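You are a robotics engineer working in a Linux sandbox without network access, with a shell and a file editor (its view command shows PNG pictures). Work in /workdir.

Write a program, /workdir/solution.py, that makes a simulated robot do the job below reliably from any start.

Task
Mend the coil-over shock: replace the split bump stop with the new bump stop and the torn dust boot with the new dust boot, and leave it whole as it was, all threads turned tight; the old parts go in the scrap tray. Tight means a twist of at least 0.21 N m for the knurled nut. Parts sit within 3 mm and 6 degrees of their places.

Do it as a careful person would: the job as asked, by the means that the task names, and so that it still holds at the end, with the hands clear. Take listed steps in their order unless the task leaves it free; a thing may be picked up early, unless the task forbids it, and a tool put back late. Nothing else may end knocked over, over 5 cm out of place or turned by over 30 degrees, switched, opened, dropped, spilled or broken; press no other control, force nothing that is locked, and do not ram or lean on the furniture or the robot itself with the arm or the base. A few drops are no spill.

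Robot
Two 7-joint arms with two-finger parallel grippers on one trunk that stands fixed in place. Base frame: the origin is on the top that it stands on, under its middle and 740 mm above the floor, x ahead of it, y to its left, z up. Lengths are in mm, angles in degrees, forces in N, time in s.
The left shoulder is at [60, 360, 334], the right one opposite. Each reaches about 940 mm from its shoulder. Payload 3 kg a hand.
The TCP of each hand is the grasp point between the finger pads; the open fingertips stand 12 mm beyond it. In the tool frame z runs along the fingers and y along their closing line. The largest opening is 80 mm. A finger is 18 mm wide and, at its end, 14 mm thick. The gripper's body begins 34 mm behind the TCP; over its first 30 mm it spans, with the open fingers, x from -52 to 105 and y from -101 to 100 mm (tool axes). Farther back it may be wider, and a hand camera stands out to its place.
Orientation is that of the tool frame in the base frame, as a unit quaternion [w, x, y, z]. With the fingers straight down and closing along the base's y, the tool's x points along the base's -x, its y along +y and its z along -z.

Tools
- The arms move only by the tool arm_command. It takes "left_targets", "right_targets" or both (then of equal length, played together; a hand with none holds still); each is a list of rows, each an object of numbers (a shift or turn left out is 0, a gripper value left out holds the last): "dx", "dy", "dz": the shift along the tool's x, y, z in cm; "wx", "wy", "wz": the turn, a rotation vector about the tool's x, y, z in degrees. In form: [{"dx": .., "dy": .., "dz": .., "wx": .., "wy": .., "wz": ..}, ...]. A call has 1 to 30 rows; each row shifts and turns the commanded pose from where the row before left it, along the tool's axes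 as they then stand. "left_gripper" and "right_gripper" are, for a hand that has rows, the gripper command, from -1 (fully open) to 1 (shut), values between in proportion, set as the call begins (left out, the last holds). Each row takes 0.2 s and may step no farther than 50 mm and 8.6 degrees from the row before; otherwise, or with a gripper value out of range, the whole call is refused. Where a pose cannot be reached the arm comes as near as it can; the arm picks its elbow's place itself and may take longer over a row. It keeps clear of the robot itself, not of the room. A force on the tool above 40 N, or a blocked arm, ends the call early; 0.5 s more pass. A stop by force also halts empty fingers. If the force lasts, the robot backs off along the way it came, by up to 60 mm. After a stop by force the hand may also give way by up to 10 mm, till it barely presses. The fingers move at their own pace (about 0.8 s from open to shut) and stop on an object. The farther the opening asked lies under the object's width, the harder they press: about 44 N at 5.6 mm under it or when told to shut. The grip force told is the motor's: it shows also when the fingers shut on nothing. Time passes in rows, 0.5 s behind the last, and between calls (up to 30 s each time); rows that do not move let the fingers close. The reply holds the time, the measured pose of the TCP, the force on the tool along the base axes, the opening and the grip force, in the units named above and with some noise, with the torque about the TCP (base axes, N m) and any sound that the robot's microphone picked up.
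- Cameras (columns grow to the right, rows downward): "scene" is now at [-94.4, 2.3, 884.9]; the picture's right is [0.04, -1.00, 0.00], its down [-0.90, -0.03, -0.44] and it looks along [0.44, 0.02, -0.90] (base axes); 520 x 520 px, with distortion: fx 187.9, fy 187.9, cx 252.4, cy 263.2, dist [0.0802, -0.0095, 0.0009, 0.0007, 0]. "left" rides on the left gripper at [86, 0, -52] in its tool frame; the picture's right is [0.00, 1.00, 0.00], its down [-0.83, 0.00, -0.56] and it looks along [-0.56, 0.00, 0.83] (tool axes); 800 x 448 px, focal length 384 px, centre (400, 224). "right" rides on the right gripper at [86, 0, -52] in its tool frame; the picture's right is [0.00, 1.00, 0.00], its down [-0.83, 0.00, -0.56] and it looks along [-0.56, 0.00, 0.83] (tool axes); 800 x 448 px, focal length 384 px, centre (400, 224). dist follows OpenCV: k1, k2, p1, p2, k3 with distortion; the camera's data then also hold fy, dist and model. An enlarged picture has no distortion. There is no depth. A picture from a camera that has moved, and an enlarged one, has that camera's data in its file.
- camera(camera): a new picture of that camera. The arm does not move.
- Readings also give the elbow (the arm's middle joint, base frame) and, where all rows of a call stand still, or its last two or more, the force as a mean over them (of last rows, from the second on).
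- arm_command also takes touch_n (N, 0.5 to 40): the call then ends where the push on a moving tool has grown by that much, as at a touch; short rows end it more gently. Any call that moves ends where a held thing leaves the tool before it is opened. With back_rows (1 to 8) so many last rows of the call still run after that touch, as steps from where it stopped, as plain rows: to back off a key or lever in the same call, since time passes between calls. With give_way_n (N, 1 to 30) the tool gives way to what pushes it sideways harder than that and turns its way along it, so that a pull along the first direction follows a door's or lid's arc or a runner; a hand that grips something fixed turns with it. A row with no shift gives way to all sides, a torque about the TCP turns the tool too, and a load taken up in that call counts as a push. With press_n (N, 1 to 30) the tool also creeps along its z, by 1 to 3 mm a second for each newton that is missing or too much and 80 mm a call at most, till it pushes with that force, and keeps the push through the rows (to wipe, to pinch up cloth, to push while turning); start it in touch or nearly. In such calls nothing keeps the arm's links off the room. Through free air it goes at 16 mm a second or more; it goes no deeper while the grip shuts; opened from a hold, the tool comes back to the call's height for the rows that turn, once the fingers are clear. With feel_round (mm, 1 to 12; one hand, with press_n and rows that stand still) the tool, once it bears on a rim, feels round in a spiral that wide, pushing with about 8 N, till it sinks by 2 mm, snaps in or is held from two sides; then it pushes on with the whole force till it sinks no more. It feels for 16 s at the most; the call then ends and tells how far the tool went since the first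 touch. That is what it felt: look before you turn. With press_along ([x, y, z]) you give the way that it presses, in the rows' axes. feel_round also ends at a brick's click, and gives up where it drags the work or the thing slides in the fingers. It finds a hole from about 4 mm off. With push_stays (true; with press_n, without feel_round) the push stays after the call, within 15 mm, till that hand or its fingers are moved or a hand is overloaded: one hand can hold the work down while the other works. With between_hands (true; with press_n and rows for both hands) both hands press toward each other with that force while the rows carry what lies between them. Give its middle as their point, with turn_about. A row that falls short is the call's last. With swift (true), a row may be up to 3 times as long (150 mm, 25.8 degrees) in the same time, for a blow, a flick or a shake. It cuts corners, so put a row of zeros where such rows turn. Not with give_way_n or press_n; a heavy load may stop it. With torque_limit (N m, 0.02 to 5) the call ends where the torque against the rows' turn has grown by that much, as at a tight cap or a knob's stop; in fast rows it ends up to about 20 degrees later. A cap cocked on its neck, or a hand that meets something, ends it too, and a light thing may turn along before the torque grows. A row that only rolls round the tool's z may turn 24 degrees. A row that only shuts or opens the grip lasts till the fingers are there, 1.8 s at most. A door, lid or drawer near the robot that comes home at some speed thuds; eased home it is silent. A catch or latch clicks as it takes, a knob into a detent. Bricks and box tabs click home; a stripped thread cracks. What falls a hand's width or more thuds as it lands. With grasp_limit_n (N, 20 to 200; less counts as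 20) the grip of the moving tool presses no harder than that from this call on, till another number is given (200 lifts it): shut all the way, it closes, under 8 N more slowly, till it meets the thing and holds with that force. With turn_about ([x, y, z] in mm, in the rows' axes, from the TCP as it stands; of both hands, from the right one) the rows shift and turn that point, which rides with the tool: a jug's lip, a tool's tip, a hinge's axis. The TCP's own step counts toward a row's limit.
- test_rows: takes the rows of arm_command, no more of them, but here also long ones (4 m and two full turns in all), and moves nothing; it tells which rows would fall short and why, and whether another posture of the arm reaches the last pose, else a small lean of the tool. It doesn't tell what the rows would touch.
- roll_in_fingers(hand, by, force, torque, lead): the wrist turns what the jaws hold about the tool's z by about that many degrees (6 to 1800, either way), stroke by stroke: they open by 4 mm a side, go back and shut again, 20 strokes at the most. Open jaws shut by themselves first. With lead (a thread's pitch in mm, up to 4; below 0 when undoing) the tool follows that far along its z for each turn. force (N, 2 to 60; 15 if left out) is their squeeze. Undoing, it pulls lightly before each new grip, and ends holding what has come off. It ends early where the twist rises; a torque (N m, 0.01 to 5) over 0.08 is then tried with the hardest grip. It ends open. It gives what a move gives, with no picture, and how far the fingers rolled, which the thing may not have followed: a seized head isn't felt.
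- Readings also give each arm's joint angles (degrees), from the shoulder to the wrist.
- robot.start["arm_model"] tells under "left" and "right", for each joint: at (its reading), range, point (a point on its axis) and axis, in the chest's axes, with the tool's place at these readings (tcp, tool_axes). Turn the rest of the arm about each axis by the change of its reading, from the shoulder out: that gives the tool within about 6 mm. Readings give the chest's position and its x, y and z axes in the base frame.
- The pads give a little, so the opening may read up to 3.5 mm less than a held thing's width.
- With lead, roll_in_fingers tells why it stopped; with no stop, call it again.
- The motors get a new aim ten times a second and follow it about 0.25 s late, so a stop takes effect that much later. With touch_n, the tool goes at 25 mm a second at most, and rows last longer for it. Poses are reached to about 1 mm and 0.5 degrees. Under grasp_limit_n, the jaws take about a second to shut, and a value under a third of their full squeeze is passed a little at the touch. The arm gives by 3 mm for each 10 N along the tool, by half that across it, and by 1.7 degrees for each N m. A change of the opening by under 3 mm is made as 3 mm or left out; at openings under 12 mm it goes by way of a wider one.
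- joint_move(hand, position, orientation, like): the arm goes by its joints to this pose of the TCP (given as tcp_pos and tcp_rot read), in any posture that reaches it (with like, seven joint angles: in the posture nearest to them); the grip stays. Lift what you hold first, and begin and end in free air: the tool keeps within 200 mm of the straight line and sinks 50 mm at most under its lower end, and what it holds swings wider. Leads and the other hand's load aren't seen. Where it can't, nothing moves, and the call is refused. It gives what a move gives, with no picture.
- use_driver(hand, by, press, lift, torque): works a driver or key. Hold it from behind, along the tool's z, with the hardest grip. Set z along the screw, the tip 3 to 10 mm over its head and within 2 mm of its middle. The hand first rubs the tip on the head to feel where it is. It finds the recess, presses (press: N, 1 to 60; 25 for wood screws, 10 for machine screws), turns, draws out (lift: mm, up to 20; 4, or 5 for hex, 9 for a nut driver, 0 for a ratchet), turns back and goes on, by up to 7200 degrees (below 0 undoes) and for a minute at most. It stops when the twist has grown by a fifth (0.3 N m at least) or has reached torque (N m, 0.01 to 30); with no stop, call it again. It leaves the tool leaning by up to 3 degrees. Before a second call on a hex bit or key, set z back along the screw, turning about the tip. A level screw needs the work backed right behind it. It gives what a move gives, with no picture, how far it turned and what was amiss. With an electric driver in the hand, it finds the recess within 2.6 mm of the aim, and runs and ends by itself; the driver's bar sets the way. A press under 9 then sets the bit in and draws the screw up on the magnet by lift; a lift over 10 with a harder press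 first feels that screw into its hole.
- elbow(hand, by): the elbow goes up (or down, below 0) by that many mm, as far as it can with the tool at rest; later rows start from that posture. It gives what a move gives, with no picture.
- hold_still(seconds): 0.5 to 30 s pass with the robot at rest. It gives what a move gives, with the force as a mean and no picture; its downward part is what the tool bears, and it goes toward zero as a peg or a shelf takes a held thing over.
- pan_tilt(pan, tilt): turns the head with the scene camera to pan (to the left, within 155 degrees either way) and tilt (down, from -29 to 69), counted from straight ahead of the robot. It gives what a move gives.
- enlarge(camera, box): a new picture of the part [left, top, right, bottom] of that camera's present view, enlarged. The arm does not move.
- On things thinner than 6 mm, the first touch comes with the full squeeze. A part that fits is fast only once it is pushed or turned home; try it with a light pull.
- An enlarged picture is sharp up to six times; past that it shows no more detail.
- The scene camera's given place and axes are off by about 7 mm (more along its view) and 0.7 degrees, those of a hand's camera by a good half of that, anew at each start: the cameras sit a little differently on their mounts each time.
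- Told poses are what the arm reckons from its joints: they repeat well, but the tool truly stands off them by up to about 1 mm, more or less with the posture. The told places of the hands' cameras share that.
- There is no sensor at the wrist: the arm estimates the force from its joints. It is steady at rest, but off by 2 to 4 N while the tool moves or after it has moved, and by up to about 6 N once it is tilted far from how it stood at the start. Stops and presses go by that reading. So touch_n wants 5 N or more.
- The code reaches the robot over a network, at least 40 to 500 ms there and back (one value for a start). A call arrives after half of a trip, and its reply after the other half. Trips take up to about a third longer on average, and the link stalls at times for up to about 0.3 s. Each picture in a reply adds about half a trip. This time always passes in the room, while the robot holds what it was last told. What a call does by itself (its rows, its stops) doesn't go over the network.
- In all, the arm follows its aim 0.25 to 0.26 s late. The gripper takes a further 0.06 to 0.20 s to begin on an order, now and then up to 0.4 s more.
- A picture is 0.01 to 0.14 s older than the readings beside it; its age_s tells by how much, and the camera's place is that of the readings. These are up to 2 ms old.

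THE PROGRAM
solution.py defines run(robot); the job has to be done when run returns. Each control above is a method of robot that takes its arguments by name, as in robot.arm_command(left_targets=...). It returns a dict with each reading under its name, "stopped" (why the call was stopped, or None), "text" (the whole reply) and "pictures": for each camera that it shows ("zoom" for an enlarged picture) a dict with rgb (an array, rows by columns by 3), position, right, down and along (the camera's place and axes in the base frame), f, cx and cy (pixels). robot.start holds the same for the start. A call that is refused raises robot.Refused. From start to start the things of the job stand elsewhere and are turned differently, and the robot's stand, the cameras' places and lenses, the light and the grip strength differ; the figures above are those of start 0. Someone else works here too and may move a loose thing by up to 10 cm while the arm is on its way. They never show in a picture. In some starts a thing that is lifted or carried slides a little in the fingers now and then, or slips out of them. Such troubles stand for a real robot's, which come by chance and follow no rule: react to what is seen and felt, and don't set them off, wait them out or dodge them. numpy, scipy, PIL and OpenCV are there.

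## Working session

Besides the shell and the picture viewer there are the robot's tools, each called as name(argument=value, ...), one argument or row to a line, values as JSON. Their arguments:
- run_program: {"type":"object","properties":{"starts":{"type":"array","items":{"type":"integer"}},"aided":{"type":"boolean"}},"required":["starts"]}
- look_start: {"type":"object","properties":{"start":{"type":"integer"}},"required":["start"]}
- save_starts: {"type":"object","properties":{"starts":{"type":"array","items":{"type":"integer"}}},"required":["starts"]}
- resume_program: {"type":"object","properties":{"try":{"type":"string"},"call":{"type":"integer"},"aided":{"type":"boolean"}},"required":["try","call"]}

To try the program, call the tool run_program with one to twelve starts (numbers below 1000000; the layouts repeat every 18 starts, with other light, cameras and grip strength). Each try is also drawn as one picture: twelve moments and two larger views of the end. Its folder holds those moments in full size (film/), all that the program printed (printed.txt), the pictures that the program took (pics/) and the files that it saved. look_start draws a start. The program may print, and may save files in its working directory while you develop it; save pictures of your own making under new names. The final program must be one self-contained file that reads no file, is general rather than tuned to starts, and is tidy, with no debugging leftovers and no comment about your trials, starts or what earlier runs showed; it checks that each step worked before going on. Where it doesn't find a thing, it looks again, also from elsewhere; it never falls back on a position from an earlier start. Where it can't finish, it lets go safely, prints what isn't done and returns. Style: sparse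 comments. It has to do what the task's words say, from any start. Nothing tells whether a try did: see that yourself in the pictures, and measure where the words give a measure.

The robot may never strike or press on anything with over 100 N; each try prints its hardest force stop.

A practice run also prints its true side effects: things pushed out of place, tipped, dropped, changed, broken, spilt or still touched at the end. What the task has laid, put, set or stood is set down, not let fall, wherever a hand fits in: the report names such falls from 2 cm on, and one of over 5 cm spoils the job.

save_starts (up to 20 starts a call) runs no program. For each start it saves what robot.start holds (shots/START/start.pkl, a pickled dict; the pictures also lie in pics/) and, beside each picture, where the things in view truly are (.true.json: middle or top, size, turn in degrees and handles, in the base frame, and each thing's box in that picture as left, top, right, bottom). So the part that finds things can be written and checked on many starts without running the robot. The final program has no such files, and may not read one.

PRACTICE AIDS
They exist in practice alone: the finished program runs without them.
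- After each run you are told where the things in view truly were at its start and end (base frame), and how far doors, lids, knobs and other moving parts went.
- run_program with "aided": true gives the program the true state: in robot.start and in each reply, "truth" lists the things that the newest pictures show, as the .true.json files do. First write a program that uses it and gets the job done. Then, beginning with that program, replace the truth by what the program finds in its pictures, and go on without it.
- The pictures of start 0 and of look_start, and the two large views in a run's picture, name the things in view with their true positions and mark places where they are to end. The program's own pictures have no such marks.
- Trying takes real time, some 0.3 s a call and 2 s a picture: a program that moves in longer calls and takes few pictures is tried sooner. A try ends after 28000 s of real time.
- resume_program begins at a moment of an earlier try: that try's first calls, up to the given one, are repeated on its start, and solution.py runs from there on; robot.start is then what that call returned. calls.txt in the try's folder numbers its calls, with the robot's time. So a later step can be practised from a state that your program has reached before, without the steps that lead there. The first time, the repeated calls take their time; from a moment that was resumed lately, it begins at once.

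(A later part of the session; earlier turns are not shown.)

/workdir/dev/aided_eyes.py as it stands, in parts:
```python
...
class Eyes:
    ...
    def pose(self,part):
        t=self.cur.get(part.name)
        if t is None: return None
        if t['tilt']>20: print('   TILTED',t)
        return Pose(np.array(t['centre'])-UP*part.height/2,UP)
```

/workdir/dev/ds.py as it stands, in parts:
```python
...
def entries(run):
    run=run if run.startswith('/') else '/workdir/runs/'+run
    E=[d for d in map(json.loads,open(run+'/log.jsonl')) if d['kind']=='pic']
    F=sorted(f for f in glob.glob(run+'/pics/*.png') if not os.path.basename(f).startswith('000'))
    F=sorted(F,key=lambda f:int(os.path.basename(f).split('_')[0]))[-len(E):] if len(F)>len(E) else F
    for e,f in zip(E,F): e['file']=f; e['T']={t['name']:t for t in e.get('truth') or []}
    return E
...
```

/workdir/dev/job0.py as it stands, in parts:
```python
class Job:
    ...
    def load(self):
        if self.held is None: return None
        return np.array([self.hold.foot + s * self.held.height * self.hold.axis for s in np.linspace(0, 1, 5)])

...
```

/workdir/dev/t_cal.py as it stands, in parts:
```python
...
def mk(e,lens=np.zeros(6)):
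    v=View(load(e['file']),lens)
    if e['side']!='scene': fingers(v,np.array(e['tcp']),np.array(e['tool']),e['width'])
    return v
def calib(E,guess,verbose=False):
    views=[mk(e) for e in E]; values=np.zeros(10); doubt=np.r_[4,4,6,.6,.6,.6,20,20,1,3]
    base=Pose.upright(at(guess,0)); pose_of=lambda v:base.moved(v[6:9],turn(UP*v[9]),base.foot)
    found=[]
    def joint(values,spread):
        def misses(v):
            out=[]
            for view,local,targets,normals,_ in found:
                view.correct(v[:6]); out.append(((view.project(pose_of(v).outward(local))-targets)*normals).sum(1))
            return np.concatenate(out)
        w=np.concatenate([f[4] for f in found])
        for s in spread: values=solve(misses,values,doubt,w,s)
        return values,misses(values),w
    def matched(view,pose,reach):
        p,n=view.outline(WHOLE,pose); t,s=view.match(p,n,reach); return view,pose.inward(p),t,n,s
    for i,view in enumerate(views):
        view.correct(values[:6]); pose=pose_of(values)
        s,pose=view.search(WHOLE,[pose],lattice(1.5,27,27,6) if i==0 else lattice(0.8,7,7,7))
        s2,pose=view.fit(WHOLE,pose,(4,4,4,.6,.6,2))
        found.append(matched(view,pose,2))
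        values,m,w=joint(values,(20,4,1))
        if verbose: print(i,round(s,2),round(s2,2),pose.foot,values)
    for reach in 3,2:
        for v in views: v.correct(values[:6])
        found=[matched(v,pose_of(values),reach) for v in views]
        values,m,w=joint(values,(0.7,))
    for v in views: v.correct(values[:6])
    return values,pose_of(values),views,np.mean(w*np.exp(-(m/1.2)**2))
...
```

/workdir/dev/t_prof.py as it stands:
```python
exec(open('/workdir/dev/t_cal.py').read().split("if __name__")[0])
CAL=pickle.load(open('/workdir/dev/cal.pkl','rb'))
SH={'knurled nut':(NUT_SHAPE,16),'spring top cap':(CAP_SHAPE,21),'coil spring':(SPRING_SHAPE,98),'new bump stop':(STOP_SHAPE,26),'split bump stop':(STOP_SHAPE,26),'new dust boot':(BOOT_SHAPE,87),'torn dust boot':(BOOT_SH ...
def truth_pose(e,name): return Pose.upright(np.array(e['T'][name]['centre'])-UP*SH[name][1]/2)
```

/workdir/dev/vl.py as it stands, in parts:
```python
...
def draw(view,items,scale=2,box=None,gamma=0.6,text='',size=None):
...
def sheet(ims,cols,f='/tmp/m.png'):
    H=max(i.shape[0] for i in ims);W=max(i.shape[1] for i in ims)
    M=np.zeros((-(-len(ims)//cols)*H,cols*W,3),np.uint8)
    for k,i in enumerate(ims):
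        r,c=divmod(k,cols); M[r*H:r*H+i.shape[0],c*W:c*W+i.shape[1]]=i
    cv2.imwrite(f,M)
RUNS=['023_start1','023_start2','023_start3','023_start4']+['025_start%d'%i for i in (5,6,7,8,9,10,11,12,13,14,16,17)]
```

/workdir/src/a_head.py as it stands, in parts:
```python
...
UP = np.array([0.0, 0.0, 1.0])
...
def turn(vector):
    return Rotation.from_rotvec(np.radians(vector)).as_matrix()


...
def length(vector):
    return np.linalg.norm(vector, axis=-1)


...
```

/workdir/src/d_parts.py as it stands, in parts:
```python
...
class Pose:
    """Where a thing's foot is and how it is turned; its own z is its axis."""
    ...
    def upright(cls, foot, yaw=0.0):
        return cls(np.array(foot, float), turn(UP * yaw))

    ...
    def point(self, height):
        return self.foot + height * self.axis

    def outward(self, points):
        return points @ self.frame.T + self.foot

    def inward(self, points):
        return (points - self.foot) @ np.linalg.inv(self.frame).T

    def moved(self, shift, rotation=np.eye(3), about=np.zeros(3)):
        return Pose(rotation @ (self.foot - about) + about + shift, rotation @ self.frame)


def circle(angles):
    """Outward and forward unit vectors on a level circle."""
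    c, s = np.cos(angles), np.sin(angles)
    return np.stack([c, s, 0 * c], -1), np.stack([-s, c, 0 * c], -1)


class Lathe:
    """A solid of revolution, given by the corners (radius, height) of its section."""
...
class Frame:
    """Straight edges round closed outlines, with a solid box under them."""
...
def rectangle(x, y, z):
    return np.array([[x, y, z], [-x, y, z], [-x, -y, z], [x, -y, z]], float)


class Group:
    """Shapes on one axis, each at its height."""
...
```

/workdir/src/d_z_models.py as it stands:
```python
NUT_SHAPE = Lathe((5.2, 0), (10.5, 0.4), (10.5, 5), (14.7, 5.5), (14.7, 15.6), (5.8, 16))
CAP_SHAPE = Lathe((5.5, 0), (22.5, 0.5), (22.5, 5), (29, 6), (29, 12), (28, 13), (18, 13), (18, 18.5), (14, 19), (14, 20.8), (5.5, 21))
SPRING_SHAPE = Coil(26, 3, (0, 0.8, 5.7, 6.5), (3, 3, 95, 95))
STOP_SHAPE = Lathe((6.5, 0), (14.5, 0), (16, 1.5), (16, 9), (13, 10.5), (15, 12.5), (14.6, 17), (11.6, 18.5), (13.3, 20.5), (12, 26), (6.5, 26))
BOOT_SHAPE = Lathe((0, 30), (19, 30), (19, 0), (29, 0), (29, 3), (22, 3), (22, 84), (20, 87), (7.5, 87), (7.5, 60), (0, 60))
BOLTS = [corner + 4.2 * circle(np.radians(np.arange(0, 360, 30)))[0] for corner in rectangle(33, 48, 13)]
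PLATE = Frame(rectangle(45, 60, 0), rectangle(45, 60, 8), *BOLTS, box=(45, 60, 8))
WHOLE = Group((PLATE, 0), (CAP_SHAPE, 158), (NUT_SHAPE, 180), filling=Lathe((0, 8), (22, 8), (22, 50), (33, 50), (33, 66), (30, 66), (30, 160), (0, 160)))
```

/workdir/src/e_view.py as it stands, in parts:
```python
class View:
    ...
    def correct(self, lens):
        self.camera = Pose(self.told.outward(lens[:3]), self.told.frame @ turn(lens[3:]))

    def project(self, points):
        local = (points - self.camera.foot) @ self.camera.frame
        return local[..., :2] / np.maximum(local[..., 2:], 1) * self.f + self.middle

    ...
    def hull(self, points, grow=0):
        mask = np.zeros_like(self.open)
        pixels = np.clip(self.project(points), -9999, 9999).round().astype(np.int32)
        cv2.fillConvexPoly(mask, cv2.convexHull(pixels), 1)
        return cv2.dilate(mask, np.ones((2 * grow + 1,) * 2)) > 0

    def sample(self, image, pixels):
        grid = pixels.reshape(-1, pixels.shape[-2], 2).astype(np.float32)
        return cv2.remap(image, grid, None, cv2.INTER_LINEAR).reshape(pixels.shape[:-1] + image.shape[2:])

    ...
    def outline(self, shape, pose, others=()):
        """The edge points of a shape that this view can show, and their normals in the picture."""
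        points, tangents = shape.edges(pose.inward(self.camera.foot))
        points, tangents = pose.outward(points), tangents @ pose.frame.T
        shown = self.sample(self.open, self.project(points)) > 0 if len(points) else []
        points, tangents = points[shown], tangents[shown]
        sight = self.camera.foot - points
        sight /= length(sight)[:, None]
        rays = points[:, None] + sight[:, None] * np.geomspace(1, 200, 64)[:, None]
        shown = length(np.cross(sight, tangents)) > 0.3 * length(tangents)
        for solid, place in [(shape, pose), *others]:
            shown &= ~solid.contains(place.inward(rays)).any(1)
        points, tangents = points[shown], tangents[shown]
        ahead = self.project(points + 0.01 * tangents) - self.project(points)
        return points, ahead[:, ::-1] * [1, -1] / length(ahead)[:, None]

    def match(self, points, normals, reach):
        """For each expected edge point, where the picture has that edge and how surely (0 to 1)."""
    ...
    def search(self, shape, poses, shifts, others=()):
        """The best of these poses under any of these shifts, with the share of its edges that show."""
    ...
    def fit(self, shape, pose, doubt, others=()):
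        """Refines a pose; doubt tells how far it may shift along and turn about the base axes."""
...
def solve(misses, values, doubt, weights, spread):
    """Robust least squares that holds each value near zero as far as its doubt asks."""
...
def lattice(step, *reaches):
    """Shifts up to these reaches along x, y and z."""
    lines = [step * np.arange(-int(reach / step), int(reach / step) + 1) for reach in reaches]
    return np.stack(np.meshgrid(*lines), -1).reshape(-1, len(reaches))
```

```bash
cd /workdir; python3 - <<'E'
import re
s=open('src/d_z_models.py').read()
s=re.sub('NUT_SHAPE = .*','NUT_SHAPE = Lathe((5.2, 0), (10.4, 0.6), (10.4, 5), (14.8, 5.5), (14.8, 15.3), (6.2, 16))',s,1)
s=re.sub('CAP_SHAPE = .*','CAP_SHAPE = Lathe((5.3, 0), (22.5, 0.5), (22.5, 5), (29, 6), (29, 12), (28, 13), (18, 13.9), (18, 18), (13.5, 19), (14, 20.8), (5.3, 21))',s,1)
s=re.sub('STOP_SHAPE = .*','STOP_SHAPE = Lathe((7, 0), (14.5, 0), (16, 1.5), (16, 9), (13, 10.5), (15, 12.5), (15, 17), (11.6, 18.5), (12.9, 20.5), (12, 26), (6.5, 26))',s,1)
s=re.sub('BOOT_SHAPE = .*','BOOT_SHAPE = Lathe((0, 0), (19, 0), (29, 0), (29, 3), (22, 3), (22, 83.5), (20.7, 87), (7.8, 87), (0, 87))',s,1)
open('src/d_z_models.py','w').write(s)
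s=open('src/e_view.py').read()
s=s.replace('''        grid = pixels.reshape(-1, pixels.shape[-2], 2).astype(np.float32)
''','''        if not pixels.size:
            return np.zeros(pixels.shape[:-1] + image.shape[2:])
        grid = pixels.reshape(-1, pixels.shape[-2], 2).astype(np.float32)
''').replace("> 0 if len(points) else []","> 0")
open('src/e_view.py','w').write(s)
s=open('dev/t_cal.py').read()
s=s.replace("np.r_[4,4,6,","np.r_[4,4,8,").replace("lattice(1.5,27,27,6) if i==0 else lattice(0.8,7,7,7)","lattice(1.5,27,27,9) if i==0 else lattice(0.9,9,9,9)")
open('dev/t_cal.py','w').write(s)
E
python3 dev/t_cal.py > /tmp/o1 &
cat > /tmp/t3.py <<'E'
exec(open('/workdir/dev/t_prof.py').read())
ims=[]
for r in RUNS[4:12]:
  for name in 'new bump stop','new dust boot':
    E=[e for e in entries(r) if e['tag']=='lifted:'+name and e['side']=='left']
    if not E: continue
    e=E[-1]; v=mk(e,CAL[r][0]); sh=SH[name][0]; p0=truth_pose(e,name); y=np.array(e['tool'])[:,1]; x=np.cross(y,UP); res=[]
    for sy in (np.arange(.82,.93,.02) if 'stop' in name else np.arange(.92,1.01,.02)):
        for sx in 1,1.02,1.04,1.06,1.08:
            M=np.eye(3)+(sy-1)*np.outer(y,y)+(sx-1)*np.outer(x,x); p=Pose(p0.foot,M)
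            s,p=v.search(sh,[p],lattice(0.5,2,2,2)); s,p=v.fit(sh,p,(3,3,1,.5,.5,.01)); res.append((s,sy,sx,p))
    s,sy,sx,p=max(res,key=lambda a:a[0]); print(r,name,e['width'],'%.2f sy %.2f sx %.2f'%(s,sy,sx),p.foot-p0.foot-(CAL[r][1]-np.round(CAL[r][1]/10)*10))
    ims.append(draw(v,[(sh,p)],size=310))
sheet(ims[:12],6)
E
python3 /tmp/t3.py; wait; cat /tmp/o1
```

```text
025_start5 new bump stop 27.4 0.68 sy 0.88 sx 1.00 [-0.3   0.63 -0.31]
025_start5 new dust boot 41.9 0.49 sy 0.98 sx 1.02 [ 0.68  0.47 -1.7 ]
025_start6 new bump stop 27.0 0.65 sy 0.88 sx 1.00 [ 0.47  0.05 -0.69]
025_start6 new dust boot 41.7 0.66 sy 0.94 sx 1.00 [ 0.15 -0.1   0.72]
025_start7 new bump stop 26.8 0.61 sy 0.90 sx 1.02 [-0.67  0.33 -2.25]
025_start7 new dust boot 41.9 0.70 sy 0.98 sx 1.02 [-1.58  0.25 -2.64]
025_start8 new bump stop 26.5 0.70 sy 0.86 sx 1.00 [ 0.03 -0.61  0.77]
025_start8 new dust boot 41.6 0.68 sy 0.98 sx 1.06 [-0.97 -1.02  1.18]
025_start10 new bump stop 26.9 0.67 sy 0.88 sx 1.02 [ 0.62  0.9  -1.31]
025_start10 new dust boot 41.5 0.72 sy 0.94 sx 1.00 [ 0.63  0.14 -0.17]
025_start11 new bump stop 26.2 0.59 sy 0.84 sx 1.00 [-0.46 -0.04  0.77]
025_start11 new dust boot 41.5 0.70 sy 0.96 sx 1.06 [ 1.14 -1.73 -2.91]
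025_start12 new bump stop 26.5 0.62 sy 0.86 sx 1.00 [ 0.33 -0.84 -0.59]
025_start12 new dust boot 41.6 0.68 sy 0.96 sx 1.02 [ 0.96 -0.06 -2.62]
023_start1 [ 4.47  2.25  8.69  0.18 -0.23  0.37] err [0.23 0.63 0.78] yaw 0.01 score 0.74 t 2.2
023_start2 [-2.64 -1.7  -4.73 -0.43  0.25 -0.35] err [-0.02 -1.23  0.8 ] yaw 0.02 score 0.72 t 1.7
023_start3 [-0.9   2.62 10.93  0.12 -0.16 -0.  ] err [ 0.46 -0.65  0.11] yaw -0.09 score 0.71 t 1.6
023_start4 [ 1.69 -5.42 -3.83  0.3   0.06  0.13] err [-0.28  0.38  0.87] yaw 0.09 score 0.71 t 1.8
025_start5 [ 0.45  3.17 -4.77  0.01 -0.56  0.08] err [-0.2   0.45 -0.17] yaw 0.01 score 0.71 t 1.5
025_start6 [ 2.24  0.17  0.21 -0.47 -0.15  0.05] err [-0.98 -0.16  0.91] yaw -0.03 score 0.74 t 1.8
025_start7 [ 1.   -0.82  1.51 -0.31  0.04  0.36] err [-0.44 -1.16  0.59] yaw -0.18 score 0.70 t 1.6
025_start8 [-0.7  -0.44  4.6  -0.15  0.27  0.28] err [0.51 0.8  0.52] yaw -0.05 score 0.72 t 1.5
025_start9 [ 2.19  0.92 -7.15 -0.23  0.08 -0.37] err [-1.37  0.11  0.71] yaw -0.17 score 0.70 t 1.5
025_start10 [-0.39 -0.12  9.03 -0.22  0.09  0.  ] err [1.68 1.44 0.64] yaw 0.18 score 0.73 t 1.5
025_start11 [-0.41 -3.05 -7.71 -0.41  0.15 -0.02] err [-0.53  0.61  0.52] yaw 0.15 score 0.71 t 1.5
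025_start12 [-1.93 -2.94 -6.97 -0.33  0.38 -0.09] err [-0.76  1.5   0.56] yaw -0.00 score 0.68 t 1.6
025_start13 [ 1.71 -2.19  0.21 -0.12  0.05  0.28] err [1.27 0.17 0.61] yaw 0.05 score 0.71 t 1.5
025_start14 [ 3.07  3.9  -5.73 -0.17 -0.27 -0.59] err [-0.92 -0.67  0.83] yaw 0.06 score 0.69 t 1.6
025_start16 [-1.71  2.06 -0.03 -0.35 -0.    0.21] err [-0.03 -0.68  0.12] yaw -0.02 score 0.71 t 2.2
025_start17 [ 1.97 -4.46  6.14 -0.13  0.36 -0.5 ] err [ 0.15 -0.33  0.55] yaw 0.14 score 0.74 t 1.9<stdin>:3: DeprecationWarning: 'count' is passed as positional argument
<stdin>:4: DeprecationWarning: 'count' is passed as positional argument
<stdin>:5: DeprecationWarning: 'count' is passed as positional argument
<stdin>:6: DeprecationWarning: 'count' is passed as positional argument
```

View /tmp/m.png

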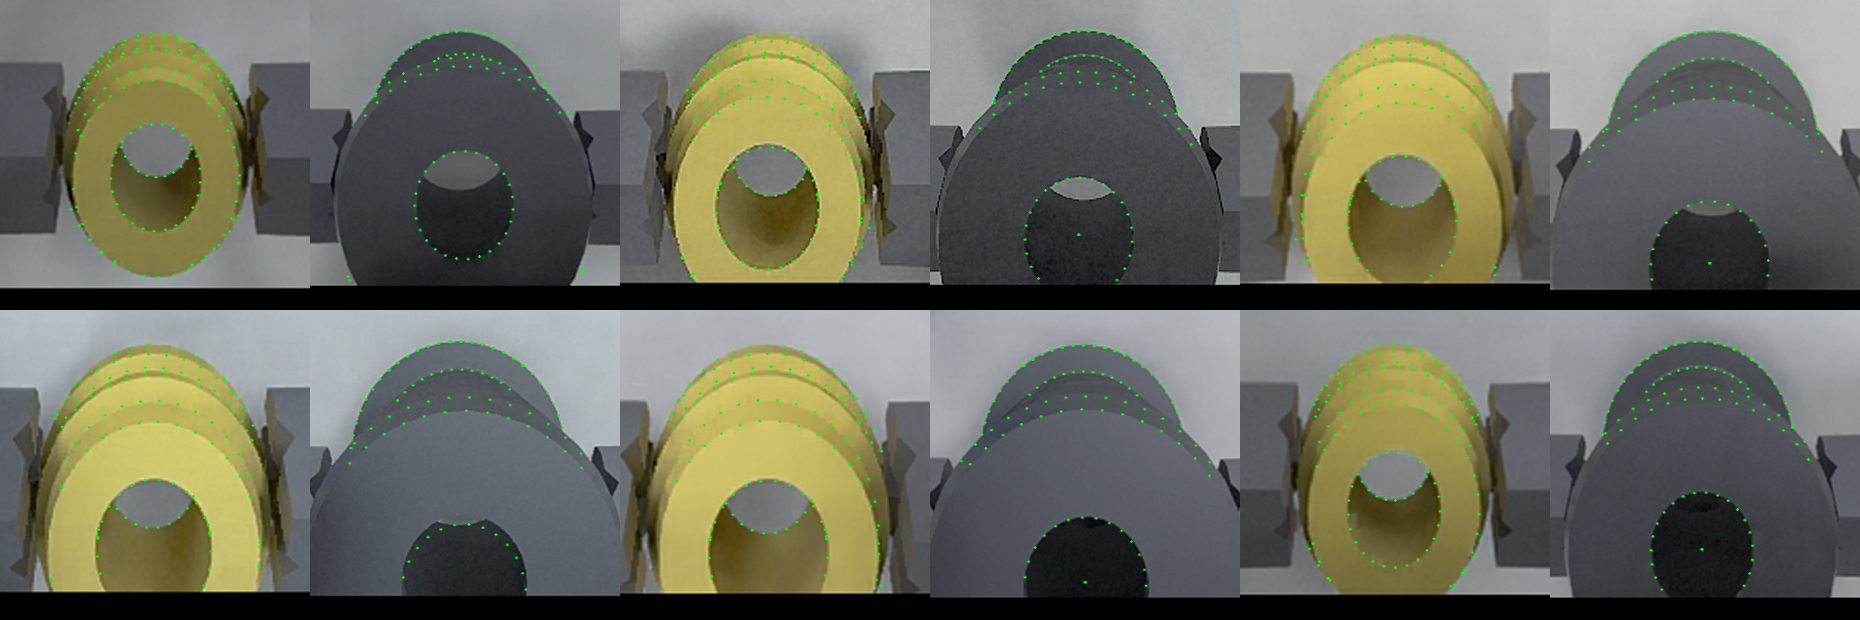

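```bash
cd /workdir; cat > dev/t_hand.py <<'E'
exec(open('/workdir/dev/t_prof.py').read())
import re
GR={'knurled nut':13.5,'spring top cap':18.5,'coil spring':97,'new bump stop':19,'split bump stop':17,'new dust boot':73,'torn dust boot':73}
def inhand(v,e,name,p,first):
    sh=SH[name][0]; tool=np.array(e['tool']); y=tool[:,1]
    sy=min(1,(e['width']+1.3)/32) if name=='new bump stop' else min(1,(e['width']+.5)/44) if name=='new dust boot' else 1
    M=np.eye(3)+(sy-1)*np.outer(y,y)
    poses=[p.moved(0,turn(UP*a),p.foot) for a in (sh.yaws if first else [0])]
    poses=[Pose(q.foot,M@q.frame) for q in poses]
    s0,q=v.search(sh,poses,lattice(0.6,*((3,.6,3) if first else (8,1.2,8)))@tool.T)
    s,q=v.fit(sh,q,(3,3,3,1.5,1.5,20 if name=='coil spring' else .01))
    return s0,s,Pose(q.foot,np.linalg.inv(M)@q.frame)
rows=[]
for name in sys.argv[1:]:
  R=[]; bad=[]
  for r in RUNS:
    hold=None
    for e in entries(r):
        if ':' not in e['tag'] or e['side']!='left': continue
        st,nm=e['tag'].split(':')
        if nm!=name or st in('hover','high','placed','on','onshock','seated','caught'): continue
        v=mk(e,CAL[r][0]); tcp,tool=np.array(e['tcp']),np.array(e['tool']); first=st in('gripped','off')
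        p=Pose.upright(tcp-UP*GR[name]) if first else hold.moved(tcp,tool)
        s0,s,p=inhand(v,e,name,p,first); hold=p.moved(-tool.T@tcp,tool.T)
        if name not in e['T']: print('no truth',r,e['tag'],s); continue
        off=CAL[r][1]-np.round(CAL[r][1]/10)*10
        d=(p.point(SH[name][1]/2)-e['T'][name]['centre']-off)@turn(UP*e['heading'])
        R.append([*d,p.tilt-e['T'][name]['tilt'],s0,s])
        if np.abs(d).max()>2 or s<.3 or abs(R[-1][3])>3: print('  ',r,e['call'],e['tag'],d,'tilt %.1f/%d s %.2f %.2f'%(p.tilt,e['T'][name]['tilt'],s0,s)); bad.append(draw(v,[(SH[name][0],p)],size=310,text=r[-7:]+' '+e['tag']))
  R=np.array(R); print(name,len(R),'median',np.median(R,0),'mad',1.48*np.median(np.abs(R-np.median(R,0)),0),'min score',np.percentile(R[:,4:],2,axis=0))
  if bad: sheet(bad[:18],6,'/tmp/bad_%s.png'%name.replace(' ','_'))
E
python3 dev/t_hand.py 'knurled nut' 'spring top cap' 'new bump stop' 'split bump stop' > /tmp/o1 2>&1 &
python3 dev/t_hand.py 'coil spring' 'new dust boot' 'torn dust boot' >/tmp/o2 2>&1; wait; cat /tmp/o1 /tmp/o2 | cut -c1-170 | head -90
```

```text
   025_start11 315 gripped:knurled nut [ 2.17  0.09 -0.43] tilt 0.3/0 s 0.60 0.68
knurled nut 100 median [ 0.78  0.1  -0.2   0.39  0.65  0.68] mad [0.52 0.43 0.39 0.34 0.07 0.05] min score [0.51 0.57]
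   025_start5 274 over rod:spring top cap [ -99.57 -122.07  197.05] tilt 0.9/38 s 0.12 0.11
spring top cap 107 median [ 0.16  0.   -0.17  0.27  0.76  0.74] mad [0.42 0.41 0.42 0.2  0.04 0.05] min score [0.62 0.61]
   025_start10 205 over rod:new bump stop [ 0.41 -0.21 -2.18] tilt 1.1/0 s 0.60 0.56
   025_start17 199 gripped:new bump stop [ 0.36  0.47 -2.14] tilt 0.8/0 s 0.66 0.67
   025_start17 204 over rod:new bump stop [ 0.6  -0.23 -2.08] tilt 0.8/0 s 0.66 0.59
new bump stop 48 median [ 0.2   0.06 -0.59  0.37  0.66  0.65] mad [0.43 0.4  0.54 0.31 0.07 0.08] min score [0.5  0.45]
   025_start8 174 gripped:split bump stop [-2.37  0.3  -0.35] tilt 0.2/0 s 0.40 0.36
split bump stop 52 median [-0.02 -0.1   0.61  0.42  0.57  0.57] mad [0.34 0.41 0.59 0.22 0.09 0.07] min score [0.4  0.36]
   025_start13 249 gripped:coil spring [ 0.89  0.12 -3.27] tilt 0.5/0 s 0.67 0.54
   025_start13 251 lifted:coil spring [ 0.73 -0.42 -2.94] tilt 0.7/0 s 0.64 0.53
   025_start13 254 over rod:coil spring [ 0.91  0.   -2.86] tilt 0.4/0 s 0.61 0.52
   025_start13 256 at rod:coil spring [ 0.95 -0.18 -2.57] tilt 0.7/0 s 0.62 0.52
coil spring 120 median [ 0.26  0.15 -0.3   0.41  0.69  0.6 ] mad [0.41 0.36 0.39 0.22 0.04 0.04] min score [0.57 0.49]
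   025_start5 230 over rod:new dust boot [-0.36  0.1  -2.65] tilt 0.9/1 s 0.56 0.56
   025_start5 232 at rod:new dust boot [-0.42  0.52 -2.71] tilt 0.9/1 s 0.58 0.54
   025_start6 229 over rod:new dust boot [-0.04  0.25 -2.66] tilt 0.9/1 s 0.54 0.55
   025_start6 231 at rod:new dust boot [-0.01 -0.2  -2.99] tilt 0.9/1 s 0.53 0.50
   025_start8 226 lifted:new dust boot [-0.59  0.59  2.6 ] tilt 0.5/0 s 0.68 0.68
   025_start8 229 over rod:new dust boot [-0.18 -0.25  2.09] tilt 0.3/0 s 0.70 0.68
   025_start10 230 over rod:new dust boot [ 0.39  0.12 -2.74] tilt 0.5/0 s 0.73 0.71
   025_start10 232 at rod:new dust boot [ 0.77 -0.15 -2.82] tilt 0.5/0 s 0.72 0.71
   025_start11 251 lifted:new dust boot [ 0.41 -0.3  -2.26] tilt 0.3/0 s 0.65 0.61
   025_start11 254 over rod:new dust boot [ 1.06 -0.64 -3.13] tilt 0.8/1 s 0.62 0.56
   025_start11 256 at rod:new dust boot [ 0.3   0.56 -4.02] tilt 0.8/1 s 0.63 0.59
   025_start12 227 gripped:new dust boot [ 0.79  0.47 -2.09] tilt 0.2/0 s 0.67 0.67
   025_start12 229 lifted:new dust boot [ 0.44  0.35 -3.08] tilt 0.3/0 s 0.65 0.68
   025_start12 232 over rod:new dust boot [ 0.45 -0.66 -3.83] tilt 0.6/0 s 0.57 0.54
   025_start12 234 at rod:new dust boot [ 0.62 -0.32 -4.35] tilt 0.2/0 s 0.59 0.49
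   025_start14 244 over rod:new dust boot [ 0.55 -0.16 -2.95] tilt 0.1/0 s 0.62 0.61
   025_start14 246 at rod:new dust boot [ 0.49 -0.46 -3.11] tilt 0.1/0 s 0.64 0.60
   025_start16 254 gripped:new dust boot [ 0.89 -0.25 -2.64] tilt 0.2/0 s 0.66 0.58
   025_start16 256 lifted:new dust boot [ 1.6  -0.16 -2.59] tilt 0.2/0 s 0.64 0.58
new dust boot 44 median [ 0.27 -0.03 -1.49  0.27  0.65  0.61] mad [0.52 0.45 1.72 0.26 0.07 0.09] min score [0.52 0.47]
   023_start1 144 gripped:torn dust boot [-226.86  275.9    63.22] tilt 0.8/0 s 0.45 0.42
   023_start2 146 gripped:torn dust boot [487.44 -57.7   64.16] tilt 0.2/0 s 0.50 0.48
   023_start3 144 gripped:torn dust boot [ 94.57 128.3   60.68] tilt 0.6/0 s 0.48 0.40
   025_start7 152 gripped:torn dust boot [ 0.11 -0.3  -2.18] tilt 0.3/0 s 0.61 0.60
   025_start9 152 gripped:torn dust boot [-2.38 -0.14  3.18] tilt 0.5/0 s 0.48 0.50
   025_start9 154 lifted:torn dust boot [ 0.52 -0.23 -3.12] tilt 0.2/0 s 0.62 0.57
   025_start9 159 over tray:torn dust boot [ 0.7   0.48 -2.66] tilt 0.3/0 s 0.65 0.61
   025_start13 152 gripped:torn dust boot [-0.93 -0.55  4.12] tilt 0.1/0 s 0.57 0.51
   025_start16 162 lifted:torn dust boot [-0.25  0.13 -2.95] tilt 0.3/0 s 0.71 0.64
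torn dust boot 55 median [-0.04 -0.12 -0.35  0.24  0.65  0.64] mad [0.56 0.39 1.4  0.14 0.06 0.07] min score [0.48 0.42]
```

```bash
cd /workdir; cat > dev/t_on.py <<'E'
exec(open('/workdir/dev/t_prof.py').read())
import re
SEAT={'knurled nut':180,'spring top cap':158,'coil spring':65,'new bump stop':112,'split bump stop':112,'new dust boot':62,'torn dust boot':62}
ROD=Lathe((0,100),(6,100),(6,155),(5,155),(5,190),(0,190))
def go(pat,name,zr=8):
  R=[]; bad=[]
  for r in RUNS[3:]:
    for e in entries(r):
        if e['side']!='left' or not re.fullmatch(pat,e['tag']) or name not in e['T']: continue
        if length(np.array(e['T'][name]['centre'][:2])-CAL[r][1][:2])>5: continue
        v=mk(e,CAL[r][0]); sh=SH[name][0]; base=CAL[r][1]; z=e['T'][name]['centre'][2]-SH[name][1]/2
        p=Pose.upright(base+UP*z); oth=[(ROD,Pose.upright(base))]
        s0,p=v.search(sh,[p.moved(0,turn(UP*a),p.foot) for a in sh.yaws],lattice(0.6,1.8,1.8,zr),oth)
        s,p=v.fit(sh,p,(2,2,3,.5,.5,20 if name=='coil spring' else .01),oth)
        d=(p.foot-base-UP*z)@turn(UP*e['heading']); R.append([*d,p.foot[2]-base[2]-SEAT[name],p.tilt,s0,s])
        if np.abs(d).max()>2 or s<.3: print('  ',r,e['call'],e['tag'],d,'%.2f %.2f'%(s0,s))
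  R=np.array(R); print(pat,len(R),'median',np.median(R,0),'mad',1.48*np.median(np.abs(R-np.median(R,0)),0),'min',R[:,5:].min(0))
if sys.argv[1]=='a':
    go('stroke','knurled nut'); go('on:knurled nut','knurled nut')
else:
    for n in 'spring top cap','coil spring','new bump stop','split bump stop','new dust boot','torn dust boot': go('(on|onshock):'+n,n)
    go('(gripped|seated):spring top cap','spring top cap')
E
python3 dev/t_on.py a > /tmp/o1 2>&1 &
python3 dev/t_on.py b >/tmp/o2 2>&1; wait; cat /tmp/o1 /tmp/o2 | cut -c1-190 | head -70
```

```text
stroke 104 median [0.22 0.04 0.01 4.08 0.04 0.61 0.59] mad [0.5  0.19 0.38 3.37 0.02 0.04 0.03] min [0.51 0.45]
on:knurled nut 9 median [ 0.94  0.04 -0.75 -1.75  0.02  0.59  0.6 ] mad [0.47 0.15 0.53 0.53 0.01 0.03 0.05] min [0.55 0.54]
(on|onshock):spring top cap 23 median [ 0.11  0.08 -0.54 -0.04  0.08  0.79  0.75] mad [0.31 0.18 0.24 0.24 0.04 0.05 0.06] min [0.7  0.67]
   025_start5 260 on:coil spring [ 1.02  1.07 -4.69] 0.61 0.47
   025_start8 266 on:coil spring [ 1.71  0.62 -6.84] 0.63 0.41
   025_start9 119 onshock:coil spring [ 1.35 -0.06 -3.81] 0.60 0.49
   025_start11 284 on:coil spring [ 1.57  0.59 -5.06] 0.62 0.44
   025_start13 119 onshock:coil spring [ 1.15  0.28 -4.01] 0.60 0.44
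   025_start13 262 on:coil spring [ 2.46  0.56 -1.46] 0.61 0.52
   025_start14 122 onshock:coil spring [ 0.79 -0.33 -5.29] 0.60 0.41
   025_start16 127 onshock:coil spring [ 0.89 -0.05 -3.78] 0.63 0.48
   025_start17 119 onshock:coil spring [ 1.11 -0.03 -3.96] 0.61 0.44
(on|onshock):coil spring 24 median [ 0.8  -0.04 -1.41 -1.41  0.12  0.62  0.48] mad [0.52 0.59 2.1  2.1  0.07 0.01 0.06] min [0.6  0.37]
   025_start5 215 on:new bump stop [-0.9   0.24  5.87] 0.60 0.42
   025_start6 214 on:new bump stop [-0.45  0.76  7.86] 0.59 0.43
   025_start7 214 on:new bump stop [-0.46 -0.68  2.  ] 0.63 0.54
   025_start8 214 on:new bump stop [-0.91 -0.66  6.57] 0.61 0.44
   025_start11 239 on:new bump stop [-2.02  0.3   7.16] 0.62 0.44
   025_start12 217 on:new bump stop [-2.14 -0.55  6.9 ] 0.61 0.42
   025_start13 214 on:new bump stop [-0.74  0.17  7.06] 0.64 0.45
   025_start16 244 on:new bump stop [-0.78  0.2   7.63] 0.61 0.38
   025_start17 214 on:new bump stop [-0.09 -1.04  3.07] 0.62 0.51
(on|onshock):new bump stop 10 median [-0.76 -0.19  6.73  6.73  0.05  0.62  0.44] mad [0.45 0.7  1.3  1.3  0.02 0.01 0.03] min [0.59 0.38]
   023_start4 162 onshock:split bump stop [-1.47  0.3   7.65] 0.44 0.40
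   025_start5 170 onshock:split bump stop [-0.68  0.25  3.63] 0.46 0.46
   025_start6 170 onshock:split bump stop [-2.04  0.47  7.32] 0.45 0.44
   025_start7 170 onshock:split bump stop [-2.04 -0.45  6.75] 0.46 0.40
   025_start8 170 onshock:split bump stop [-2.23  0.25  7.78] 0.44 0.41
   025_start9 170 onshock:split bump stop [-0.76  0.51  6.9 ] 0.42 0.40
   025_start10 170 onshock:split bump stop [-2.15  0.1   6.87] 0.45 0.41
   025_start11 173 onshock:split bump stop [-2.42 -0.07  7.76] 0.46 0.45
   025_start12 173 onshock:split bump stop [-2.09 -0.07  7.71] 0.50 0.48
   025_start13 170 onshock:split bump stop [-0.59  0.8   5.83] 0.48 0.44
   025_start14 173 onshock:split bump stop [-1.85  0.58  5.48] 0.52 0.45
   025_start16 178 onshock:split bump stop [-0.73  0.3   7.34] 0.43 0.42
   025_start17 170 onshock:split bump stop [-0.8   0.24  4.51] 0.48 0.47
(on|onshock):split bump stop 13 median [-1.85  0.25  6.9   6.9   0.02  0.46  0.44] mad [0.57 0.32 1.2  1.2  0.02 0.02 0.04] min [0.42 0.4 ]
   025_start7 237 on:new dust boot [-0.08 -0.39 -2.06] 0.76 0.69
   025_start10 238 on:new dust boot [-0.64 -0.72 -2.01] 0.78 0.66
(on|onshock):new dust boot 10 median [-0.5  -0.38 -1.34 -0.84  0.15  0.78  0.66] mad [0.27 0.52 0.54 0.54 0.03 0.04 0.04] min [0.71 0.56]
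(on|onshock):torn dust boot 13 median [ 0.39 -0.32 -0.68 -0.18  0.16  0.67  0.65] mad [0.96 0.9  0.54 0.54 0.16 0.05 0.02] min [0.62 0.52]
(gripped|seated):spring top cap 23 median [ 0.22 -0.   -0.32  0.18  0.11  0.75  0.75] mad [0.18 0.48 0.18 0.18 0.05 0.05 0.06] min [0.68 0.64]
```

```bash
cd /workdir; cat > /tmp/t4.py <<'E'
exec(open('/workdir/dev/t_cal.py').read().split("if __name__")[0])
CAL=pickle.load(open('/workdir/dev/cal.pkl','rb'))
D=[]
for r in RUNS[::2]:
    A=entries(r); D.append(([mk(e) for e in A if e['tag']=='calib' and e['side']=='left'],*CAL[r]))
def trial(capz,nutz,pz,bz,px=45,nr=14.8,br=4.2):
    nut=Lathe((5.2, 0), (10.4, 0.6), (10.4, 5), (nr, 5.5), (nr, 15.3), (6.2*nr/14.8, 16))
    bolts=[c+br*circle(np.radians(np.arange(0,360,30)))[0] for c in rectangle(33,48,bz)]
    W=Group((Frame(rectangle(px,px+15,0),rectangle(px,px+15,pz),*bolts,box=(px,px+15,pz)),0),(CAP_SHAPE,capz),(nut,nutz),filling=WHOLE.filling)
    S=[];Z=[];L=[]
    for views,lens,foot in D:
        base=Pose.upright(foot*[1,1,0]); pose_of=lambda v:base.moved(v[6:9],turn(UP*v[9]),base.foot); values=np.r_[lens,0,0,foot[2],0]
        for reach in 3,2,2:
            found=[]
            for v in views:
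                v.correct(values[:6]); pose=pose_of(values); p,n=v.outline(W,pose); t,s=v.match(p,n,reach); found.append((v,pose.inward(p),t,n,s))
            def misses(x):
                out=[]
                for v,l,t,n,_ in found: v.correct(x[:6]); out.append(((v.project(pose_of(x).outward(l))-t)*n).sum(1))
                return np.concatenate(out)
            w=np.concatenate([f[4] for f in found]); values=solve(misses,values,np.r_[4,4,8,.6,.6,.6,20,20,1,3],w,.7)
        S.append(np.mean(w*np.exp(-(misses(values)/0.7)**2))); Z.append(values[8]); L.append(values[:6]-lens)
    print(capz,nutz,pz,bz,px,nr,br,'score %.4f z %.2f'%(np.mean(S),np.mean(Z)),np.mean(L,0),flush=True)
for a in eval(sys.argv[1]): trial(*a)
E
python3 /tmp/t4.py "[(158,180,8,13),(158.5,179.5,8,13),(158.5,180,8,13),(158.5,179.8,8,13),(158.5,179.5,8,13,45,14.65),(158.5,180,8,13,45,14.65),(158,179,8,13),(159,180,8,13)]" > /tmp/o1 & python3 /tmp/t4.py "[(158.5,179.5,10,13),(158.5,179.5,9,13),(158.5,179.5,7,13),(158.5,179.5,8,12),(158.5,179.5,8,14),(158.5,179.5,8,13,45.3),(158.5,179.5,8,13,44.7),(158.5,179.5,8,13,45,14.8,4.5)]" >/tmp/o2; wait; cat /tmp/o1 /tmp/o2
```

```text
158 180 8 13 45 14.8 4.2 score 0.5682 z 0.41 [-0. -0.  0. -0.  0.  0.]
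158.5 179.5 8 13 45 14.8 4.2 score 0.5502 z 0.35 [-0.01  0.23  0.05  0.04  0.01 -0.01]
158.5 180 8 13 45 14.8 4.2 score 0.5621 z 0.26 [-0.02  0.19  0.01  0.03  0.01 -0.01]
158.5 179.8 8 13 45 14.8 4.2 score 0.5580 z 0.30 [-0.02  0.2   0.03  0.03  0.01 -0.01]
158.5 179.5 8 13 45 14.65 4.2 score 0.5488 z 0.43 [-0.02  0.26  0.1   0.04  0.01 -0.01]
158.5 180 8 13 45 14.65 4.2 score 0.5647 z 0.30 [-0.02  0.23  0.02  0.04  0.01 -0.01]
158 179 8 13 45 14.8 4.2 score 0.5528 z 0.64 [-0.02  0.06  0.12  0.01  0.01 -0.  ]
159 180 8 13 45 14.8 4.2 score 0.5418 z 0.08 [-0.01  0.4  -0.    0.07  0.   -0.01]
158.5 179.5 10 13 45 14.8 4.2 score 0.5214 z 0.17 [-0.02  0.08  0.05  0.01  0.01  0.  ]
158.5 179.5 9 13 45 14.8 4.2 score 0.5412 z 0.21 [-0.02  0.11  0.08  0.02  0.01 -0.  ]
158.5 179.5 7 13 45 14.8 4.2 score 0.5441 z 0.49 [-0.    0.36  0.02  0.07  0.   -0.02]
158.5 179.5 8 12 45 14.8 4.2 score 0.5395 z 0.42 [-0.01  0.3   0.01  0.05  0.01 -0.01]
158.5 179.5 8 14 45 14.8 4.2 score 0.5525 z 0.23 [-0.01  0.12  0.11  0.02  0.01 -0.01]
158.5 179.5 8 13 45.3 14.8 4.2 score 0.5419 z 0.29 [-0.07  0.28 -0.17  0.06  0.03 -0.01]
158.5 179.5 8 13 44.7 14.8 4.2 score 0.5185 z 0.43 [ 0.02  0.24  0.13  0.04 -0.01 -0.02]
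158.5 179.5 8 13 45 14.8 4.5 score 0.5409 z 0.32 [-0.01  0.19  0.07  0.03  0.01 -0.  ]
```

```bash
cd /workdir; sed -i 's/(14.8, 5.5), (14.8, 15.3), (6.2, 16)/(14.7, 5.5), (14.7, 15.3), (6.15, 16)/' src/d_z_models.py; cat > /tmp/t5.py <<'E'
exec(open('/workdir/dev/t_prof.py').read())
for r in RUNS:
    last={}
    for e in entries(r):
        for n,t in e['T'].items():
            c=np.array(t.get('centre') or t.get('top'))
            if n in last and length(c-last[n][0])>5 and c[2]<55 and abs(c[2]-last[n][0][2])<2: print(r,n,last[n][0],'->',c,'between',last[n][1],'and',e['call'],e['tag'])
            last[n]=(c,(e['call'],e['tag']))
import collections
S=collections.defaultdict(list)
for r in RUNS[3:]:
    for e in entries(r):
        st=e['tag'].split(':')[0]
        if st not in('overview','high','hover','placed','on','onshock') or e['side']=='right': continue
        v=mk(e,CAL[r][0] if e['side']=='left' else np.zeros(6)); rgb=cv2.GaussianBlur(v.rgb,(0,0),1)+4
        flat=rgb.reshape(-1,3)[::7]; m=(flat.max(1)<1.35*flat.min(1))&(flat.min(1)>70); grey=np.median(flat[m],0); tone=rgb/grey
        S['grey '+('scene' if st=='overview' else 'hand')].append(grey)
        for n in SH:
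            if n not in e['T'] or (st!='overview' and not e['tag'].endswith(n)): continue
            p=truth_pose(e,n)
            if st=='overview':
                if p.foot[2]>6: continue
                s,p=v.search(SH[n][0],[p.moved(0,turn(UP*a),p.foot) for a in SH[n][0].yaws],lattice(1.5,21,21,0))
            P=v.outline(SH[n][0],p)[0]
            if len(P)<20: continue
            t=tone[v.hull(P)&(v.open>0)]
            if n=='coil spring': t=t[t[:,0]>1.3*t[:,1]]
            if len(t): S[n+(' scene' if st=='overview' else ' hand')].append(np.median(np.c_[t[:,0]/t[:,1],t[:,1]/t[:,2],t.max(1)],0))
for k in sorted(S): print(k,len(S[k]),'min',np.min(S[k],0),'med',np.median(S[k],0),'max',np.max(S[k],0))
E
python3 /tmp/t5.py
```

```text
025_start5 split bump stop [183. 114.  17.] -> [178. 118.  17.] between (271, 'lifted:spring top cap') and 274 over rod:spring top cap
025_start5 torn dust boot [227. 170.  48.] -> [221. 175.  48.] between (271, 'lifted:spring top cap') and 274 over rod:spring top cap
025_start5 w scrap [225. 117.   4.] -> [219. 123.   4.] between (271, 'lifted:spring top cap') and 274 over rod:spring top cap
025_start5 scrap tray [225. 117.  18.] -> [219. 123.  18.] between (271, 'lifted:spring top cap') and 274 over rod:spring top cap
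025_start8 coil spring [540. 229.  49.] -> [509. 167.  49.] between (241, 'high:coil spring') and 243 hover:coil spring
025_start13 new dust boot [247. 119.  44.] -> [190. 109.  44.] between (170, 'onshock:split bump stop') and 174 gripped:split bump stop
coil spring hand 61 min [2.25 0.97 0.43] med [2.4  0.98 0.66] max [2.74 1.   0.83]
coil spring scene 14 min [1.69 0.97 0.59] med [1.87 0.98 0.71] max [2.34 1.   0.73]
grey hand 281 min [119.13 123.74 127.78] med [158.87 164.01 169.79] max [223.34 230.14 236.03]
grey scene 38 min [158.05 167.25 170.77] med [172.89 182.62 194.92] max [191.41 203.33 208.46]
knurled nut hand 40 min [0.97 0.89 0.26] med [0.99 0.91 0.38] max [1.   0.92 0.78]
knurled nut scene 15 min [0.97 0.91 0.65] med [0.98 0.92 0.7 ] max [0.99 0.94 0.73]
new bump stop hand 36 min [1.14 2.58 0.66] med [1.15 2.72 0.93] max [1.17 2.89 1.04]
new bump stop scene 26 min [0.98 0.91 0.62] med [1.12 1.93 0.85] max [1.13 2.14 0.98]
new dust boot hand 34 min [0.96 0.92 0.18] med [0.98 0.93 0.29] max [1.   0.94 0.38]
new dust boot scene 27 min [0.97 0.94 0.31] med [0.98 0.94 0.36] max [0.99 0.96 0.45]
split bump stop hand 26 min [1.25 1.35 0.3 ] med [1.3  1.39 0.47] max [1.35 1.46 0.55]
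split bump stop scene 25 min [1.42 1.27 0.43] med [1.54 1.3  0.53] max [1.65 1.33 0.58]
spring top cap hand 58 min [0.95 0.92 0.51] med [0.98 0.94 0.68] max [1.04 1.05 1.54]
spring top cap scene 14 min [0.98 0.97 0.86] med [1.   1.01 1.11] max [1.04 1.06 1.28]
torn dust boot hand 26 min [1.   0.99 0.42] med [1.01 1.01 0.5 ] max [1.02 1.03 0.64]
torn dust boot scene 25 min [1.05 1.   0.39] med [1.08 1.   0.46] max [1.13 1.01 0.52]
```

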